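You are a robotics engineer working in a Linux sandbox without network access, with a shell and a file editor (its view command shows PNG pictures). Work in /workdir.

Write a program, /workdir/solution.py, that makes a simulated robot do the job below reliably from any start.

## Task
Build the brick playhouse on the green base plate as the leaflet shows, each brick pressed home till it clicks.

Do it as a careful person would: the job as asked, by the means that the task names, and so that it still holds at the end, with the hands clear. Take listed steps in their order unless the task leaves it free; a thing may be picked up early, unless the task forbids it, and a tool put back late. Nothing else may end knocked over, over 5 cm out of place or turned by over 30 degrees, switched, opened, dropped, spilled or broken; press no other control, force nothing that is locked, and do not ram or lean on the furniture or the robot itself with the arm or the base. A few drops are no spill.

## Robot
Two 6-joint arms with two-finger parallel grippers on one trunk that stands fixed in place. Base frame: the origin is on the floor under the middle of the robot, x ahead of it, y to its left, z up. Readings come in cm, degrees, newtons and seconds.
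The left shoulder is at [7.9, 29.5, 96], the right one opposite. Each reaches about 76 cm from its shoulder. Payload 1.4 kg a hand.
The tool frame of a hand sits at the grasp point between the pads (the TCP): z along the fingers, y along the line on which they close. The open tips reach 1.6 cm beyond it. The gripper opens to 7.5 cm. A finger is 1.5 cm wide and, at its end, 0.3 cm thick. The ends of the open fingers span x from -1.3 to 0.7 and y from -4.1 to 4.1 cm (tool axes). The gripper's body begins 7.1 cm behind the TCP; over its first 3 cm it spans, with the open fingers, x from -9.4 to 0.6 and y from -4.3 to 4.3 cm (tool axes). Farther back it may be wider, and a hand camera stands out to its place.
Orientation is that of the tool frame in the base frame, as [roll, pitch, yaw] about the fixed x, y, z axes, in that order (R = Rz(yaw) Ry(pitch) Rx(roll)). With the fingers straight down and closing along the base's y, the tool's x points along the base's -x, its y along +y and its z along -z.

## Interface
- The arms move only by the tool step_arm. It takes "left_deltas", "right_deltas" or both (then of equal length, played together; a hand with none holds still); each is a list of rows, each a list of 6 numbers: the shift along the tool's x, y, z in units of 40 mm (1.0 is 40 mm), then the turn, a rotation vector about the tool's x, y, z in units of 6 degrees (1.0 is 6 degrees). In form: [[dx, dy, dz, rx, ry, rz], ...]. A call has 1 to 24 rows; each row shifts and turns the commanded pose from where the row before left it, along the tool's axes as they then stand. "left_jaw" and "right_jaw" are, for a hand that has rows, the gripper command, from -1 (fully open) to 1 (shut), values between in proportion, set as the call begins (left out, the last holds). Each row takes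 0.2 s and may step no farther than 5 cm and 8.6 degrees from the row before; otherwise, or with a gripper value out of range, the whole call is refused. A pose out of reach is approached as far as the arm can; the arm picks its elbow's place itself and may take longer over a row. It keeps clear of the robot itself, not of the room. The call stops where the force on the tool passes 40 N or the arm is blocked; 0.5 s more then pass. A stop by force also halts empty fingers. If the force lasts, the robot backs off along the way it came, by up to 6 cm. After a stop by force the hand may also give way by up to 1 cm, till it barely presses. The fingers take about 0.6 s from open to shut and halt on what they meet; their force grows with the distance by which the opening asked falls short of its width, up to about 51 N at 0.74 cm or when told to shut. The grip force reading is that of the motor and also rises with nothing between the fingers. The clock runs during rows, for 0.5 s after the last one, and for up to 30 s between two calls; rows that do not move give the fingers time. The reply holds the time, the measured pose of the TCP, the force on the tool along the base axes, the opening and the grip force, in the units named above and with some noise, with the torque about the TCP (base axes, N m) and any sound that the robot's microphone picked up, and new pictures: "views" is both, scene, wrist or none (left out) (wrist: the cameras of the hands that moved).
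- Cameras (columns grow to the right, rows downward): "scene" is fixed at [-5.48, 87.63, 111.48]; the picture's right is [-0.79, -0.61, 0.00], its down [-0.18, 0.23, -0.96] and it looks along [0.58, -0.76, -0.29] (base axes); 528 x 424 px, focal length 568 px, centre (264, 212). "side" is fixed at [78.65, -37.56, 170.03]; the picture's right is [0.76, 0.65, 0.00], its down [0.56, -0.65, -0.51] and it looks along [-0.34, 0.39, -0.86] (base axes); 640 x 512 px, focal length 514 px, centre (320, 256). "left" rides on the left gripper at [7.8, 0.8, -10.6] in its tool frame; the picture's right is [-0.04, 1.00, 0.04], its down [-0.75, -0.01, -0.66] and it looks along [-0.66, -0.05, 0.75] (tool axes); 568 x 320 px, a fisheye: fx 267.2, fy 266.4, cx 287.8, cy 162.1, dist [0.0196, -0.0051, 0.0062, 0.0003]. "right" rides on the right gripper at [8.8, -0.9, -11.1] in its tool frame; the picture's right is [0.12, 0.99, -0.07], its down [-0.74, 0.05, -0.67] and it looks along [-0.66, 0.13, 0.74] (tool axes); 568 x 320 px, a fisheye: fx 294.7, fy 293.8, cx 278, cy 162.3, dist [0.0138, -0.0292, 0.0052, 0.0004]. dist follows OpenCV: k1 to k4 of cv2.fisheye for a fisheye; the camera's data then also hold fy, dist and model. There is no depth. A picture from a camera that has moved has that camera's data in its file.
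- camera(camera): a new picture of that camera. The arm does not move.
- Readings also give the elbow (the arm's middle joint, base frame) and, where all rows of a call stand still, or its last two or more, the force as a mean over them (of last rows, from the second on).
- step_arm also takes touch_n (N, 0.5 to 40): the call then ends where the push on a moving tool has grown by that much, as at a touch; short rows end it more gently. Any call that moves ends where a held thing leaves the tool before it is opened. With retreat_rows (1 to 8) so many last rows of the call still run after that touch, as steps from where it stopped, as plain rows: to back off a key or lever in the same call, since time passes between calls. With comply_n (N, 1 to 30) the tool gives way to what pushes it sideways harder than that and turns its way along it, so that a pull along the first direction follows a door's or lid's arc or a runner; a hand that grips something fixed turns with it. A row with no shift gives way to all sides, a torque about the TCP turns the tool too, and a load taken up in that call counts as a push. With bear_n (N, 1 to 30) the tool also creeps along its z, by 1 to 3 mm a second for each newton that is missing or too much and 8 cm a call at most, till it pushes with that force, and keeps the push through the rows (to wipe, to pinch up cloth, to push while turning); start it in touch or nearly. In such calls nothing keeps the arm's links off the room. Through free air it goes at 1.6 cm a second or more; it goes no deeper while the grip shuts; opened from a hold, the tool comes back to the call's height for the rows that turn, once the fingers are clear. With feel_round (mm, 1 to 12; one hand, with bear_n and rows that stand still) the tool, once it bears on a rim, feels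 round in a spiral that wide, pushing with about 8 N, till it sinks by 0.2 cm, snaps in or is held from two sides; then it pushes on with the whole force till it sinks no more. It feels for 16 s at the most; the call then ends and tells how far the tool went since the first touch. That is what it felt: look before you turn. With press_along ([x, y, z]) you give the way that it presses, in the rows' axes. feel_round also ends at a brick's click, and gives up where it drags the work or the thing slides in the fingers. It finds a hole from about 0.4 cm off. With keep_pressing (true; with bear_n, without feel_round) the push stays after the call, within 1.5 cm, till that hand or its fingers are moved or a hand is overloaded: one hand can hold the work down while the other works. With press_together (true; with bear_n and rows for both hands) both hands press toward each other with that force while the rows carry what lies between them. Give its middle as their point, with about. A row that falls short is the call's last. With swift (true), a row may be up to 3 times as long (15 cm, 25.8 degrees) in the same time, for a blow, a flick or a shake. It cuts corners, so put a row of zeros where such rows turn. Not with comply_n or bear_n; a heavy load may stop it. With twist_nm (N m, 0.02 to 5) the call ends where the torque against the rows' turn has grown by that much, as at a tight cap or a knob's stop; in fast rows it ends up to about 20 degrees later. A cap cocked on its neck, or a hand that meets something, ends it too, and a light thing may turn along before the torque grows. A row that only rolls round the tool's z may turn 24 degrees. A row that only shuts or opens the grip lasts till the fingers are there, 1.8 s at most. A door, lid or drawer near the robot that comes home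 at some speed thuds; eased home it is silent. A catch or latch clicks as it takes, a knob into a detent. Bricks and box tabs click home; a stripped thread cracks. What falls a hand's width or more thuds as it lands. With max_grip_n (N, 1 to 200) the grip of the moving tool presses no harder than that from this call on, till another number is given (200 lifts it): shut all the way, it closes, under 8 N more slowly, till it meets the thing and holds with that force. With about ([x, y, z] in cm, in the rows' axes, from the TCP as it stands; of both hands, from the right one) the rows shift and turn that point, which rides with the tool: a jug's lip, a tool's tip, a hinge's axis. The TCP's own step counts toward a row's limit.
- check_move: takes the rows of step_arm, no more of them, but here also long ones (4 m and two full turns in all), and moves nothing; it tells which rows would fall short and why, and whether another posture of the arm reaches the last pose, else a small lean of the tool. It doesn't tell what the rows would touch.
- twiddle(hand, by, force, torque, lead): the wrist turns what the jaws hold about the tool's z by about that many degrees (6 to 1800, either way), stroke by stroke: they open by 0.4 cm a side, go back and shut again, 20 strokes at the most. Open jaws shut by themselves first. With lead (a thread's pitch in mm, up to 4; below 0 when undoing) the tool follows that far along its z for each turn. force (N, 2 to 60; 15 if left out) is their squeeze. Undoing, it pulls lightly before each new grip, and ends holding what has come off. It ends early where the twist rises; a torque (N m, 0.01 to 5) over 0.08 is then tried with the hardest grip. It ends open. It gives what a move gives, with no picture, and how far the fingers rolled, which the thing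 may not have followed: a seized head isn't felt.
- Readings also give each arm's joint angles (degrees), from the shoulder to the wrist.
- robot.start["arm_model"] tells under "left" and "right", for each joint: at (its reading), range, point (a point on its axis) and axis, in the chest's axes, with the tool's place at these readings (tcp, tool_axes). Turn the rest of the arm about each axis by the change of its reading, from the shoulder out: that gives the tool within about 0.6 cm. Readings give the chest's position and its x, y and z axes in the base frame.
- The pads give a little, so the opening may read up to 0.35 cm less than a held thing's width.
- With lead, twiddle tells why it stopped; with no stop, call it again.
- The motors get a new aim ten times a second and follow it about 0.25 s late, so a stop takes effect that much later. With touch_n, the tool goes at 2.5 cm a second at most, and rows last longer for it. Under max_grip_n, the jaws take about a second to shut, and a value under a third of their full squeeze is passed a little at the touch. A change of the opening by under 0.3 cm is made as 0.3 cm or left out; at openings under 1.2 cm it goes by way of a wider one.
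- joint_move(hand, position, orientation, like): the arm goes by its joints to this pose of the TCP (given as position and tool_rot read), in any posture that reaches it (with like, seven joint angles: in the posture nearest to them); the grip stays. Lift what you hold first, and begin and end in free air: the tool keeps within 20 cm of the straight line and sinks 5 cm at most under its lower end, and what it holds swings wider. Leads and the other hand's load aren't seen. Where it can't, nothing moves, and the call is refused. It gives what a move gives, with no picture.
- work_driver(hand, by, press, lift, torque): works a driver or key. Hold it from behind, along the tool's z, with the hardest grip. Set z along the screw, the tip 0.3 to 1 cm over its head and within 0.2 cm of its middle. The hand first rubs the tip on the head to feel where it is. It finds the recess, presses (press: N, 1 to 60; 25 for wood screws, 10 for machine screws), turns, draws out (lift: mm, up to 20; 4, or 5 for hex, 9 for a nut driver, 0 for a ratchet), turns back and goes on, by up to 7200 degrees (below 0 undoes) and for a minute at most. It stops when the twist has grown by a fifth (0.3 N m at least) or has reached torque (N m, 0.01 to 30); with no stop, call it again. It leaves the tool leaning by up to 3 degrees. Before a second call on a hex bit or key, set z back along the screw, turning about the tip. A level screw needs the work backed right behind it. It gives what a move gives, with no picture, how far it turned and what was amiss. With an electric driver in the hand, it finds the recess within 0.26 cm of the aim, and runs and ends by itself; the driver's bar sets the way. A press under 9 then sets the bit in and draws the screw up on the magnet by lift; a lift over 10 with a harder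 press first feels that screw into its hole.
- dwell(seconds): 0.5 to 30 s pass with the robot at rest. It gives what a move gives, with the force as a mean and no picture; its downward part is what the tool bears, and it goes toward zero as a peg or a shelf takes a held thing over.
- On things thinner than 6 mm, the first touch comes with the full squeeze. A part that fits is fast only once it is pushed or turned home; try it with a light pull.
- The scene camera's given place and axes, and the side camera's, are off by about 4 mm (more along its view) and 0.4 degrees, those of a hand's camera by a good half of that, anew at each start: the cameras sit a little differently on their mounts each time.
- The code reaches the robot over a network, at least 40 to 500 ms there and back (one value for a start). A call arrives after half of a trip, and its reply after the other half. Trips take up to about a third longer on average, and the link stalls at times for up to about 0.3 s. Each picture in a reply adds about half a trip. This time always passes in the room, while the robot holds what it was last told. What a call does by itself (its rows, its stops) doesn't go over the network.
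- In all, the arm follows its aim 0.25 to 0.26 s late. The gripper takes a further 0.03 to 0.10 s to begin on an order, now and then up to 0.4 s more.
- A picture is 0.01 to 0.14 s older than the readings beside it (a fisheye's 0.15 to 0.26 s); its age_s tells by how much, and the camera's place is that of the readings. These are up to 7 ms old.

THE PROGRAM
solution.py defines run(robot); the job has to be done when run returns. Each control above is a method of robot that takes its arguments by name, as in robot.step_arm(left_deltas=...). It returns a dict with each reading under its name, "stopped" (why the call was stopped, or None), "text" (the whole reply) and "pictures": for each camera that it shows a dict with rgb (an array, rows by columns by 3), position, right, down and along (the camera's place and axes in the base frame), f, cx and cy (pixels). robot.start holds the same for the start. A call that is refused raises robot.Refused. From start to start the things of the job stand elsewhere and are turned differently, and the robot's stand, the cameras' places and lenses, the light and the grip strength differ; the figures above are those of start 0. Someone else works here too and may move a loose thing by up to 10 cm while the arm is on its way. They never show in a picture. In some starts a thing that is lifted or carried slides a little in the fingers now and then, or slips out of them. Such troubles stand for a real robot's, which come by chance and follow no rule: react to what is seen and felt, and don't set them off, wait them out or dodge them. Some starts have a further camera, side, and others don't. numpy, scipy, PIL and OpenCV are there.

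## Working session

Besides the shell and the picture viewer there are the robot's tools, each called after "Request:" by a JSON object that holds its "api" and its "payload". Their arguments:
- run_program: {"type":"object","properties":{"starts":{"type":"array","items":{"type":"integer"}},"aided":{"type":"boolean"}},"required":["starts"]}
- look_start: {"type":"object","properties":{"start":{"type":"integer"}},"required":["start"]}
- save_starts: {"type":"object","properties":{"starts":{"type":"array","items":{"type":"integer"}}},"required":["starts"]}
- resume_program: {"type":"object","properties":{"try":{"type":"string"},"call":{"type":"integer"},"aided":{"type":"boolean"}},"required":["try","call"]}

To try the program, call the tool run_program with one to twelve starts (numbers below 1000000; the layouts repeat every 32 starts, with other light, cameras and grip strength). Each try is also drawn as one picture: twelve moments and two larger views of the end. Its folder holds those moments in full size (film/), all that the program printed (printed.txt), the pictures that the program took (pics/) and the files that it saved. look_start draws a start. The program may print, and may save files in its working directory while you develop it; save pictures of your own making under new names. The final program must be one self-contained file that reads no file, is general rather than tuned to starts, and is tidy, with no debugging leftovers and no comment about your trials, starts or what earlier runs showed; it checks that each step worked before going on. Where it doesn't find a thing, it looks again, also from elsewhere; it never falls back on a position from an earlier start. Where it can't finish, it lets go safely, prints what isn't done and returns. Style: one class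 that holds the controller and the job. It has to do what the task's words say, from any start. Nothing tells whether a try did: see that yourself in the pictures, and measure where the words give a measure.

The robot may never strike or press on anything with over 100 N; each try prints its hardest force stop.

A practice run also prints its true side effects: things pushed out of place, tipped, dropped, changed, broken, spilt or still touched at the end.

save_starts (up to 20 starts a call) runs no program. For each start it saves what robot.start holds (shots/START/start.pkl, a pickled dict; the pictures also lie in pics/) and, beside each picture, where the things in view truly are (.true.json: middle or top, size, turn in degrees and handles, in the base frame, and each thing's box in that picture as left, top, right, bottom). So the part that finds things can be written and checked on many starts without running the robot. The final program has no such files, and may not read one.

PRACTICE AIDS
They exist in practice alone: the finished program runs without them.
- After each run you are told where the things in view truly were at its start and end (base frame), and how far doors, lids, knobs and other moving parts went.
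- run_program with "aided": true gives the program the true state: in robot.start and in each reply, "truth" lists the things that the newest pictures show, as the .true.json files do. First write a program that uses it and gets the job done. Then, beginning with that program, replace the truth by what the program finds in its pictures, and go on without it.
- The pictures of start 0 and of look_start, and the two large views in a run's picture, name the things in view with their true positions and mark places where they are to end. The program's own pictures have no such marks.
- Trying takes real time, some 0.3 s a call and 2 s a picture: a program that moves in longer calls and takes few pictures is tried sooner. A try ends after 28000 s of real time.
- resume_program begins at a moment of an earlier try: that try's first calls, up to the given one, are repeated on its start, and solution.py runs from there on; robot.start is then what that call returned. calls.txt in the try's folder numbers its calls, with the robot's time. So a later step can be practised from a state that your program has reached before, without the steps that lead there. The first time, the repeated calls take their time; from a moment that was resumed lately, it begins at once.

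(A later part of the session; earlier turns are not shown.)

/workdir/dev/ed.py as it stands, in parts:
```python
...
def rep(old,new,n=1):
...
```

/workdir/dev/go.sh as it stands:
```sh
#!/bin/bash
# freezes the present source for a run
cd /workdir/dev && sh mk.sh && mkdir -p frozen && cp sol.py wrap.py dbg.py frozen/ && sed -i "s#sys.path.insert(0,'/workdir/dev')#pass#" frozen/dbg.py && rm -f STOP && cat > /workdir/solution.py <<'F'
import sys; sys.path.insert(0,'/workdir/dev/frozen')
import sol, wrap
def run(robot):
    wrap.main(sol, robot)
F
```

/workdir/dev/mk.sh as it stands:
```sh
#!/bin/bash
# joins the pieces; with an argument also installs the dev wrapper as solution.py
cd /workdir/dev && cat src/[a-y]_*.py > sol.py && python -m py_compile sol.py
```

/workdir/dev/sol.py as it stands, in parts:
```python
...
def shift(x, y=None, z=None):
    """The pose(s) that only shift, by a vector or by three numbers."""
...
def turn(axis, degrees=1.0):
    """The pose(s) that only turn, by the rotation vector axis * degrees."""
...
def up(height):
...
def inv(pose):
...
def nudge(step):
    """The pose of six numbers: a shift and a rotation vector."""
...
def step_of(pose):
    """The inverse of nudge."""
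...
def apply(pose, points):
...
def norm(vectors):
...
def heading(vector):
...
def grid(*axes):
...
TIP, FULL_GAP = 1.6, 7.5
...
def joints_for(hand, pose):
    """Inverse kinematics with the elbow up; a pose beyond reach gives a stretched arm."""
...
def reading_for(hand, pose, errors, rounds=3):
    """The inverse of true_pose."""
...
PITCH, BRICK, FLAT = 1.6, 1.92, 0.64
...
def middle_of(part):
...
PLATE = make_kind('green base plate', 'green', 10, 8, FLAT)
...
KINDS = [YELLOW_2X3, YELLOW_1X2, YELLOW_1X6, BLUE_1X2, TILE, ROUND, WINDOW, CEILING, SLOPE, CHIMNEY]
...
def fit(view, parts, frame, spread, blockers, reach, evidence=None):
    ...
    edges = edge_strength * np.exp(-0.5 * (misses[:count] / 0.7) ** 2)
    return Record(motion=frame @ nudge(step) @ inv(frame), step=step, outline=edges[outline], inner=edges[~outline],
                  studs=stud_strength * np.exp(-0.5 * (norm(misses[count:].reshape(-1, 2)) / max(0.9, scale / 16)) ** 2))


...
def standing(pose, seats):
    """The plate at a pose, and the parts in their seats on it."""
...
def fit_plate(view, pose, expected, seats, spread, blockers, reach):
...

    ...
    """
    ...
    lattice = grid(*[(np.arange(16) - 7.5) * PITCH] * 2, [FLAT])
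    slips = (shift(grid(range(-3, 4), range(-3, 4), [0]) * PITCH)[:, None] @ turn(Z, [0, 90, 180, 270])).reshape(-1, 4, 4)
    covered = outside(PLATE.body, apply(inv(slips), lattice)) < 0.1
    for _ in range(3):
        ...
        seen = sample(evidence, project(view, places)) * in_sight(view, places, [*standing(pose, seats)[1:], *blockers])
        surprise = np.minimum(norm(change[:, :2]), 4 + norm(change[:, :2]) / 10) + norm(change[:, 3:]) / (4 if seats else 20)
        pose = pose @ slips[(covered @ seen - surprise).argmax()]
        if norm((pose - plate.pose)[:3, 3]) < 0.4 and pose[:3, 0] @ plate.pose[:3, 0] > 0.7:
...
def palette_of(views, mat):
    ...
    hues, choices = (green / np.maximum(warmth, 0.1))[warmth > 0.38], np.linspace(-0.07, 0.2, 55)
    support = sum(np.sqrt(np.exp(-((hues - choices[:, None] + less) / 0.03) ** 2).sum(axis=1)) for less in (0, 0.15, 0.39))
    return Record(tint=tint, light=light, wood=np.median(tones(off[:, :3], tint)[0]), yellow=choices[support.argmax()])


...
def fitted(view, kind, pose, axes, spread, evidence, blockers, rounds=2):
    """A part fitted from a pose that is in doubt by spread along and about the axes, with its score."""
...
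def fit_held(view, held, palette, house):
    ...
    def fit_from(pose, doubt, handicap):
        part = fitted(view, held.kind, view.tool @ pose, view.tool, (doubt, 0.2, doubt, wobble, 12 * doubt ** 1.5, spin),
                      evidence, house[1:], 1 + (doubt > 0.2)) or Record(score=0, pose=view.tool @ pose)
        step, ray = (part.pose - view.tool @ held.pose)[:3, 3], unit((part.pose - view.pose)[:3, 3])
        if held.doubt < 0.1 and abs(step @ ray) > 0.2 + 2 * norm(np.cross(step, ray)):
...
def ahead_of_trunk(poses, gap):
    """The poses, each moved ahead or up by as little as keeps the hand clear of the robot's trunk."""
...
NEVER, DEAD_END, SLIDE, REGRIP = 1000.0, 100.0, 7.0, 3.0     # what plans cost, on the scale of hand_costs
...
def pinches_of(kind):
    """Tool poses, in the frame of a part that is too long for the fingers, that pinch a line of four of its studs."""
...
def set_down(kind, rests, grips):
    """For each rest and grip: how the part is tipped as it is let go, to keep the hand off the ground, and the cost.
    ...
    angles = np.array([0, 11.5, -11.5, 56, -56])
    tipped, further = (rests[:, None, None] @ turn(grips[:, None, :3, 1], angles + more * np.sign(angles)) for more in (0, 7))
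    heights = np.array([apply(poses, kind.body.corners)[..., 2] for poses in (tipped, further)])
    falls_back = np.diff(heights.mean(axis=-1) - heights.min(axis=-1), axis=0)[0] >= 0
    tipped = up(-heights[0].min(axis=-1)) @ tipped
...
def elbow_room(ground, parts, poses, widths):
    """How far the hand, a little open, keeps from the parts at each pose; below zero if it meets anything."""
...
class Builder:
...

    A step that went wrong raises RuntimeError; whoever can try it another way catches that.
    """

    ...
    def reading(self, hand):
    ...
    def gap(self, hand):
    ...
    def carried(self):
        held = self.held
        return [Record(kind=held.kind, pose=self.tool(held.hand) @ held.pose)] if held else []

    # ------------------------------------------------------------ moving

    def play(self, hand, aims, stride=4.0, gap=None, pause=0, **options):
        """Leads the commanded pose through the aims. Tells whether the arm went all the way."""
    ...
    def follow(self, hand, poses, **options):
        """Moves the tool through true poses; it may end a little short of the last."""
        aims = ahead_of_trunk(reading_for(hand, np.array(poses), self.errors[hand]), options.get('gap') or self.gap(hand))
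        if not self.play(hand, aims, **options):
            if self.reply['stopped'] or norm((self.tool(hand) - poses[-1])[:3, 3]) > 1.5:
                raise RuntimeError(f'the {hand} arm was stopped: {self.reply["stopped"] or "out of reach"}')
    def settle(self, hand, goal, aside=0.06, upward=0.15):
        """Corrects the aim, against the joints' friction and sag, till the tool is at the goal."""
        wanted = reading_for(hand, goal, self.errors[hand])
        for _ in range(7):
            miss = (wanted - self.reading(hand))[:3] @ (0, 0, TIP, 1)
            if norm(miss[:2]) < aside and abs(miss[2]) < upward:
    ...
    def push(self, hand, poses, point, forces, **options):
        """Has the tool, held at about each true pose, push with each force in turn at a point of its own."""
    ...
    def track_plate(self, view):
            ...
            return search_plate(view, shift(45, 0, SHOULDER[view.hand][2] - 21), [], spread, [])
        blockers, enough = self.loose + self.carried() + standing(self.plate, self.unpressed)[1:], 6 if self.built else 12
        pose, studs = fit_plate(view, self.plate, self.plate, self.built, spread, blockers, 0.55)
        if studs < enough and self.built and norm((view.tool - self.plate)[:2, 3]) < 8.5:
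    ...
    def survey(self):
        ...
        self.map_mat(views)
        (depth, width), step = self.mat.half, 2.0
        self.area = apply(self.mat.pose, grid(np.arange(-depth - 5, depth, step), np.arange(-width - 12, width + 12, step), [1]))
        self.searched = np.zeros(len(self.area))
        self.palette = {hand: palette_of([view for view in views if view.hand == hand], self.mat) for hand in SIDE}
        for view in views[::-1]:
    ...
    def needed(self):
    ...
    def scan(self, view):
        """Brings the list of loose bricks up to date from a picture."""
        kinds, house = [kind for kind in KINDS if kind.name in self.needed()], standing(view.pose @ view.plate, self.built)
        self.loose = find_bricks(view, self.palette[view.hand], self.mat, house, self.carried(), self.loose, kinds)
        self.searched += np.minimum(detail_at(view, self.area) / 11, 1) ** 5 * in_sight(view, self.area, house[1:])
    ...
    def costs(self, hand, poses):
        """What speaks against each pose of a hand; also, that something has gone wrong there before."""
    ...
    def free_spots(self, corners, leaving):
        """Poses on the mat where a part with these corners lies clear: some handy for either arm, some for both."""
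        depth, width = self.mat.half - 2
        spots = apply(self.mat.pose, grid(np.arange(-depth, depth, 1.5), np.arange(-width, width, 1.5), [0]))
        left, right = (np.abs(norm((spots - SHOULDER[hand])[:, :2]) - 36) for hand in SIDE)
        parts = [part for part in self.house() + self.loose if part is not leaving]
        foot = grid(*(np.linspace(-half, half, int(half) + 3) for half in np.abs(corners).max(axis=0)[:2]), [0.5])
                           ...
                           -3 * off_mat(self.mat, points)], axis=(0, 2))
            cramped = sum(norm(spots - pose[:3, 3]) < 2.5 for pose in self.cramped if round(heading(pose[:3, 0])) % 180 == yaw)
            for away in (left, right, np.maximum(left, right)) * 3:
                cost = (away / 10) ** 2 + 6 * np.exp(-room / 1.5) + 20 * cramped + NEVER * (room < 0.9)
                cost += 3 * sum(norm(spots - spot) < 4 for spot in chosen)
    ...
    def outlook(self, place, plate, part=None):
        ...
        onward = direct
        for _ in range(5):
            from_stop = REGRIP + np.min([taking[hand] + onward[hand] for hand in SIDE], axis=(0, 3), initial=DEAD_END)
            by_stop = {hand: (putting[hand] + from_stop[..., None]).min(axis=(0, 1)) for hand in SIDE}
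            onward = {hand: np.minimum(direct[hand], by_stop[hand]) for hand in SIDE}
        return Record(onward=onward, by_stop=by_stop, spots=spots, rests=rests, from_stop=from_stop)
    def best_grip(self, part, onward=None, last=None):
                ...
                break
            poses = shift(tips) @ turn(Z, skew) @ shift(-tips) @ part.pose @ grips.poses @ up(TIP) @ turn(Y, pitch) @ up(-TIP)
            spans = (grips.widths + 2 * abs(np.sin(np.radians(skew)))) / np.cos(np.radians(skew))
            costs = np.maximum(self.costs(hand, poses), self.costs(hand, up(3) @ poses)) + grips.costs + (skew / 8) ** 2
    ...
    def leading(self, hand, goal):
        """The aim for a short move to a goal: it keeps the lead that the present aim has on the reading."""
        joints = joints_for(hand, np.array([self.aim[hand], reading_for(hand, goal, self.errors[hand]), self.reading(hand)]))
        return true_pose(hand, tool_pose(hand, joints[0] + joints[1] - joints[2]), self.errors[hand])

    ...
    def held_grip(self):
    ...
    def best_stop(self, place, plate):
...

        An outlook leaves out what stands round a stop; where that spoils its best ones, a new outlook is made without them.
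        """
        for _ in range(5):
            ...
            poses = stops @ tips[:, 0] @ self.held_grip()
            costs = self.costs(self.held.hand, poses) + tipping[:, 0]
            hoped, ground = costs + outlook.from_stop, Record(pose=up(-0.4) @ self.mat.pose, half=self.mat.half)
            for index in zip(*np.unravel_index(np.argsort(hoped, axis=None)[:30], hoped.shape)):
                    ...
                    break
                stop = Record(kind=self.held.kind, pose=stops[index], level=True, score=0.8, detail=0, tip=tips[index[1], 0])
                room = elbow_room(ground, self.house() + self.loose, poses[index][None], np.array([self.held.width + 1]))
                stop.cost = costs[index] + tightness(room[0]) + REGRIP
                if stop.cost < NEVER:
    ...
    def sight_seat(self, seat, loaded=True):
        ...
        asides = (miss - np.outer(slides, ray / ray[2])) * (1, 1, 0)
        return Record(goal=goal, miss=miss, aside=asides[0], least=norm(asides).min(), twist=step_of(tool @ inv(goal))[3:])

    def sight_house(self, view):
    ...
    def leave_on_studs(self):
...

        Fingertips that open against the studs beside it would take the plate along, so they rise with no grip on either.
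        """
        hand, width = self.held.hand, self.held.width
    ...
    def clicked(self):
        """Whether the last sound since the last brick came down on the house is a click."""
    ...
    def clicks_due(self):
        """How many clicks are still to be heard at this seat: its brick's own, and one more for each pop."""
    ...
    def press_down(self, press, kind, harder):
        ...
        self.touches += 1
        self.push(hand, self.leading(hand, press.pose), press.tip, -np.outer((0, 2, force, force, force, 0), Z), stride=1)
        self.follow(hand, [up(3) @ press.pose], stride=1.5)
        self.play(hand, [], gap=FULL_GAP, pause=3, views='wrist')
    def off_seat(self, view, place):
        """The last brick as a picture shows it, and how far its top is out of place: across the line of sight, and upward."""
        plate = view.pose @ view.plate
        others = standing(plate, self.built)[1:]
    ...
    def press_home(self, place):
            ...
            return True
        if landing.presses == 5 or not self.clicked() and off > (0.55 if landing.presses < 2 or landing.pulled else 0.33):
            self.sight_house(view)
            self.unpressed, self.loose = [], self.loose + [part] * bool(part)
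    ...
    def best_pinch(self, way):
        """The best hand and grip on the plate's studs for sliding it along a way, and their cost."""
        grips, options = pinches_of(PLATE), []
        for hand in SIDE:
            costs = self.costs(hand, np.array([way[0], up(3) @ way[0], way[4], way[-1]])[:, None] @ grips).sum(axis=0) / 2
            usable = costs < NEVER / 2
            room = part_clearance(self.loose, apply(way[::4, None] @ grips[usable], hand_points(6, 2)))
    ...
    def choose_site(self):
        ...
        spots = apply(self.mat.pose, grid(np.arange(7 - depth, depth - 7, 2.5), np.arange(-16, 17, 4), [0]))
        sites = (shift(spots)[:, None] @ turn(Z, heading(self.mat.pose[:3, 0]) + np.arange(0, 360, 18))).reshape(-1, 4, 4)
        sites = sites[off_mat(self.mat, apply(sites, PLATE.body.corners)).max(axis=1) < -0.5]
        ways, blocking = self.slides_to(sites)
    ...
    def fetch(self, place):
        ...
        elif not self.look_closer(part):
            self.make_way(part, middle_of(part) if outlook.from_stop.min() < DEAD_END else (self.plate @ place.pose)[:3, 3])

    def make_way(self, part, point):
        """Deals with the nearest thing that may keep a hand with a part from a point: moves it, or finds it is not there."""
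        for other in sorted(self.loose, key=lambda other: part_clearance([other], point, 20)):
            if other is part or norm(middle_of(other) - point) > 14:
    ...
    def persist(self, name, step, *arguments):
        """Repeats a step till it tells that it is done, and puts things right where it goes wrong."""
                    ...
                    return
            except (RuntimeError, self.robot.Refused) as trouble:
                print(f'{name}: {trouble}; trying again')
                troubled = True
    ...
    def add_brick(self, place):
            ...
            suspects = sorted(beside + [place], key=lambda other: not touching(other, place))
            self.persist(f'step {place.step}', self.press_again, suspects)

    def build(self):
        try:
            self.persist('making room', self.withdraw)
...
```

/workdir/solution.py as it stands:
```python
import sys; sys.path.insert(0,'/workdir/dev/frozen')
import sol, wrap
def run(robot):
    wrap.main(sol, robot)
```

```bash
cd /workdir/dev && python - <<'E'
from ed import *
rep('''    return Record(motion=frame @ nudge(step) @ inv(frame), step=step, outline=edges[outline], inner=edges[~outline],
                  studs=stud_strength * np.exp(-0.5 * (norm(misses[count:].reshape(-1, 2)) / max(0.9, scale / 16)) ** 2))''',
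'''    stud_misses = norm(misses[count:].reshape(-1, 2)) / max(0.9, scale / 16)
    return Record(motion=frame @ nudge(step) @ inv(frame), step=step, outline=edges[outline], inner=edges[~outline],
                  studs=stud_strength * np.exp(-0.5 * stud_misses ** 2))''')
rep('''    slips = (shift(grid(range(-3, 4), range(-3, 4), [0]) * PITCH)[:, None] @ turn(Z, [0, 90, 180, 270])).reshape(-1, 4, 4)
''','''    slides = shift(grid(range(-3, 4), range(-3, 4), [0]) * PITCH)
    slips = np.vstack(slides[:, None] @ turn(Z, [0, 90, 180, 270]))
''')
rep('''        surprise = np.minimum(norm(change[:, :2]), 4 + norm(change[:, :2]) / 10) + norm(change[:, 3:]) / (4 if seats else 20)
''','''        moved, turned = norm(change[:, :2]), norm(change[:, 3:])
        surprise = np.minimum(moved, 4 + moved / 10) + turned / (4 if seats else 20)
''')
rep('''    support = sum(np.sqrt(np.exp(-((hues - choices[:, None] + less) / 0.03) ** 2).sum(axis=1)) for less in (0, 0.15, 0.39))
''','''    support = sum(np.sqrt(np.exp(-((hues - choices[:, None] + less) / 0.03) ** 2).sum(axis=1))
                  for less in (0, 0.15, 0.39))
''')
rep('''        part = fitted(view, held.kind, view.tool @ pose, view.tool, (doubt, 0.2, doubt, wobble, 12 * doubt ** 1.5, spin),
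                      evidence, house[1:], 1 + (doubt > 0.2)) or Record(score=0, pose=view.tool @ pose)
''','''        spread = doubt, 0.2, doubt, wobble, 12 * doubt ** 1.5, spin
        part = (fitted(view, held.kind, view.tool @ pose, view.tool, spread, evidence, house[1:], 1 + (doubt > 0.2))
                or Record(score=0, pose=view.tool @ pose))
''')
rep('''    tipped, further = (rests[:, None, None] @ turn(grips[:, None, :3, 1], angles + more * np.sign(angles)) for more in (0, 7))
''','''    tipped, further = (rests[:, None, None] @ turn(grips[:, None, :3, 1], angles + more * np.sign(angles))
                       for more in (0, 7))
''')
rep('''        aims = ahead_of_trunk(reading_for(hand, np.array(poses), self.errors[hand]), options.get('gap') or self.gap(hand))
        if not self.play(hand, aims, **options):
''','''        aims = reading_for(hand, np.array(poses), self.errors[hand])
        if not self.play(hand, ahead_of_trunk(aims, options.get('gap') or self.gap(hand)), **options):
''')
rep('''        blockers, enough = self.loose + self.carried() + standing(self.plate, self.unpressed)[1:], 6 if self.built else 12
''','''        blockers = self.loose + self.carried() + standing(self.plate, self.unpressed)[1:]
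        enough = 6 if self.built else 12
''')
rep('''        (depth, width), step = self.mat.half, 2.0
        self.area = apply(self.mat.pose, grid(np.arange(-depth - 5, depth, step), np.arange(-width - 12, width + 12, step), [1]))
        self.searched = np.zeros(len(self.area))
''','''        depth, width = self.mat.half
        places = grid(np.arange(-depth - 5, depth, 2), np.arange(-width - 12, width + 12, 2), [1])
        self.area, self.searched = apply(self.mat.pose, places), np.zeros(len(places))
''')
rep('''        kinds, house = [kind for kind in KINDS if kind.name in self.needed()], standing(view.pose @ view.plate, self.built)
''','''        kinds = [kind for kind in KINDS if kind.name in self.needed()]
        house = standing(view.pose @ view.plate, self.built)
''')
rep('''            cramped = sum(norm(spots - pose[:3, 3]) < 2.5 for pose in self.cramped if round(heading(pose[:3, 0])) % 180 == yaw)
''','''            cramped = sum(norm(spots - pose[:3, 3]) < 2.5
                          for pose in self.cramped if round(heading(pose[:3, 0])) % 180 == yaw)
''')
rep('''            poses = shift(tips) @ turn(Z, skew) @ shift(-tips) @ part.pose @ grips.poses @ up(TIP) @ turn(Y, pitch) @ up(-TIP)
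''','''            pitched = part.pose @ grips.poses @ up(TIP) @ turn(Y, pitch) @ up(-TIP)
            poses = shift(tips) @ turn(Z, skew) @ shift(-tips) @ pitched
''')
rep('''        joints = joints_for(hand, np.array([self.aim[hand], reading_for(hand, goal, self.errors[hand]), self.reading(hand)]))
''','''        wanted = reading_for(hand, goal, self.errors[hand])
        joints = joints_for(hand, np.array([self.aim[hand], wanted, self.reading(hand)]))
''')
rep('''        An outlook leaves out what stands round a stop; where that spoils its best ones, a new outlook is made without them.
''','''        An outlook leaves out what stands round a stop; where that spoils its best ones, a new one is made without them.
''')
rep('''                stop = Record(kind=self.held.kind, pose=stops[index], level=True, score=0.8, detail=0, tip=tips[index[1], 0])
                room = elbow_room(ground, self.house() + self.loose, poses[index][None], np.array([self.held.width + 1]))
''','''                stop = Record(kind=held.kind, pose=stops[index], level=True, score=0.8, detail=0, tip=tips[index[1], 0])
                room = elbow_room(ground, self.house() + self.loose, poses[index][None], np.array([held.width + 1]))
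''')
rep('''        for _ in range(5):
            outlook, cramped, best = self.outlook(place, plate), [], None
            tips, tipping = set_down(self.held.kind, outlook.rests, self.held_grip() @ up(-0.4))
''','''        held = self.held
        for _ in range(5):
            outlook, cramped, best = self.outlook(place, plate), [], None
            tips, tipping = set_down(held.kind, outlook.rests, self.held_grip() @ up(-0.4))
''')
rep('''            costs = self.costs(self.held.hand, poses) + tipping[:, 0]
''','''            costs = self.costs(held.hand, poses) + tipping[:, 0]
''')
rep('''        return Record(goal=goal, miss=miss, aside=asides[0], least=norm(asides).min(), twist=step_of(tool @ inv(goal))[3:])
''','''        twist = step_of(tool @ inv(goal))[3:]
        return Record(goal=goal, miss=miss, aside=asides[0], least=norm(asides).min(), twist=twist)
''')
rep('''        Fingertips that open against the studs beside it would take the plate along, so they rise with no grip on either.
''','''        Fingertips that open against the studs beside it would take the plate along, so they rise gripping neither.
''')
rep('''        self.push(hand, self.leading(hand, press.pose), press.tip, -np.outer((0, 2, force, force, force, 0), Z), stride=1)
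''','''        forces = np.outer((0, 2, force, force, force, 0), -Z)
        self.push(hand, self.leading(hand, press.pose), press.tip, forces, stride=1)
''')
rep('''        """The last brick as a picture shows it, and how far its top is out of place: across the line of sight, and upward."""
''','''        """The last brick as a picture shows it, and how far its top is off: across the line of sight, and upward."""
''')
rep('''        if landing.presses == 5 or not self.clicked() and off > (0.55 if landing.presses < 2 or landing.pulled else 0.33):
''','''        astray = off > (0.55 if landing.presses < 2 or landing.pulled else 0.33) and not self.clicked()
        if landing.presses == 5 or astray:
''')
rep('''            costs = self.costs(hand, np.array([way[0], up(3) @ way[0], way[4], way[-1]])[:, None] @ grips).sum(axis=0) / 2
''','''            costs = self.costs(hand, stages[:, None] @ grips).sum(axis=0) / 2
''')
rep('''        grips, options = pinches_of(PLATE), []
''','''        grips, stages, options = pinches_of(PLATE), np.array([way[0], up(3) @ way[0], way[4], way[-1]]), []
''')
rep('''        sites = (shift(spots)[:, None] @ turn(Z, heading(self.mat.pose[:3, 0]) + np.arange(0, 360, 18))).reshape(-1, 4, 4)
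''','''        sites = np.vstack(shift(spots)[:, None] @ turn(Z, heading(self.mat.pose[:3, 0]) + np.arange(0, 360, 18)))
''')
rep('''            self.make_way(part, middle_of(part) if outlook.from_stop.min() < DEAD_END else (self.plate @ place.pose)[:3, 3])
''','''            seat_is_free = outlook.from_stop.min() < DEAD_END
            self.make_way(part, middle_of(part) if seat_is_free else (self.plate @ place.pose)[:3, 3])
''')
rep('''        """Deals with the nearest thing that may keep a hand with a part from a point: moves it, or finds it is not there."""
''','''        """Moves the nearest thing that may keep a hand with a part from a point, or finds that it is not there."""
''')
rep('''            except (RuntimeError, self.robot.Refused) as trouble:
                print(f'{name}''','''            except (RuntimeError, ValueError, self.robot.Refused) as trouble:
                print(f'{name}''')
rep('''            self.persist(f'step {place.step}', self.press_again, suspects)
''','''            self.persist(f'step {place.step}', self.press_again, suspects)
        if self.clicks_due() > 0:
            print(f'step {place.step}: no click has followed a pop, though the bricks there have been pressed again')
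''')
rep('''    A step that went wrong raises RuntimeError; whoever can try it another way catches that.
''','''    A step that went wrong raises RuntimeError and is tried another way; LookupError gives the job up.
''')
E
sh mk.sh; awk 'length>120{print FILENAME":"FNR": "$0}' src/*.py; python lint.py; python -c "
import sys; sys.path.insert(0,'.')
from dbg import *
print(np.vstack(shift(np.zeros((5,3)))[:,None]@turn(Z,[0,90])).shape)
"; ls ../runs/036_start305 | head -60 | tr '\n' ' '
```

```text
attrs set() long 0 lines 2175
(10, 4, 4)
calls.pkl calls.txt film film.png log.txt pics printed.txt solution.py state.pkl state0.pkl state180.pkl state191.pkl state2.pkl state202.pkl state212.pkl state221.pkl state231.pkl state242.pkl state273.pkl state289.pkl state299.pkl state311.pkl state355.pkl state365.pkl state397.pkl state40.pkl state409.pkl state437.pkl state448.pkl state478.pkl state489.pkl state503.pkl state511.pkl state554.pkl state571.pkl state585.pkl state613.pkl state644.pkl state664.pkl state674.pkl state691.pkl state718.pkl state743.pkl state776.pkl state795.pkl state829.pkl state849.pkl state859.pkl state869.pkl views.pkl 
```

```bash
cd /workdir && df -h . | tail -1; free -g | head -2; rm -f /tmp/offviews.pkl; sh dev/go.sh
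```

```text
/dev/vda        252G   16G   66G  19% /
               total        used        free      shared  buff/cache   available
Mem:               3           0           3           0           0           3
```

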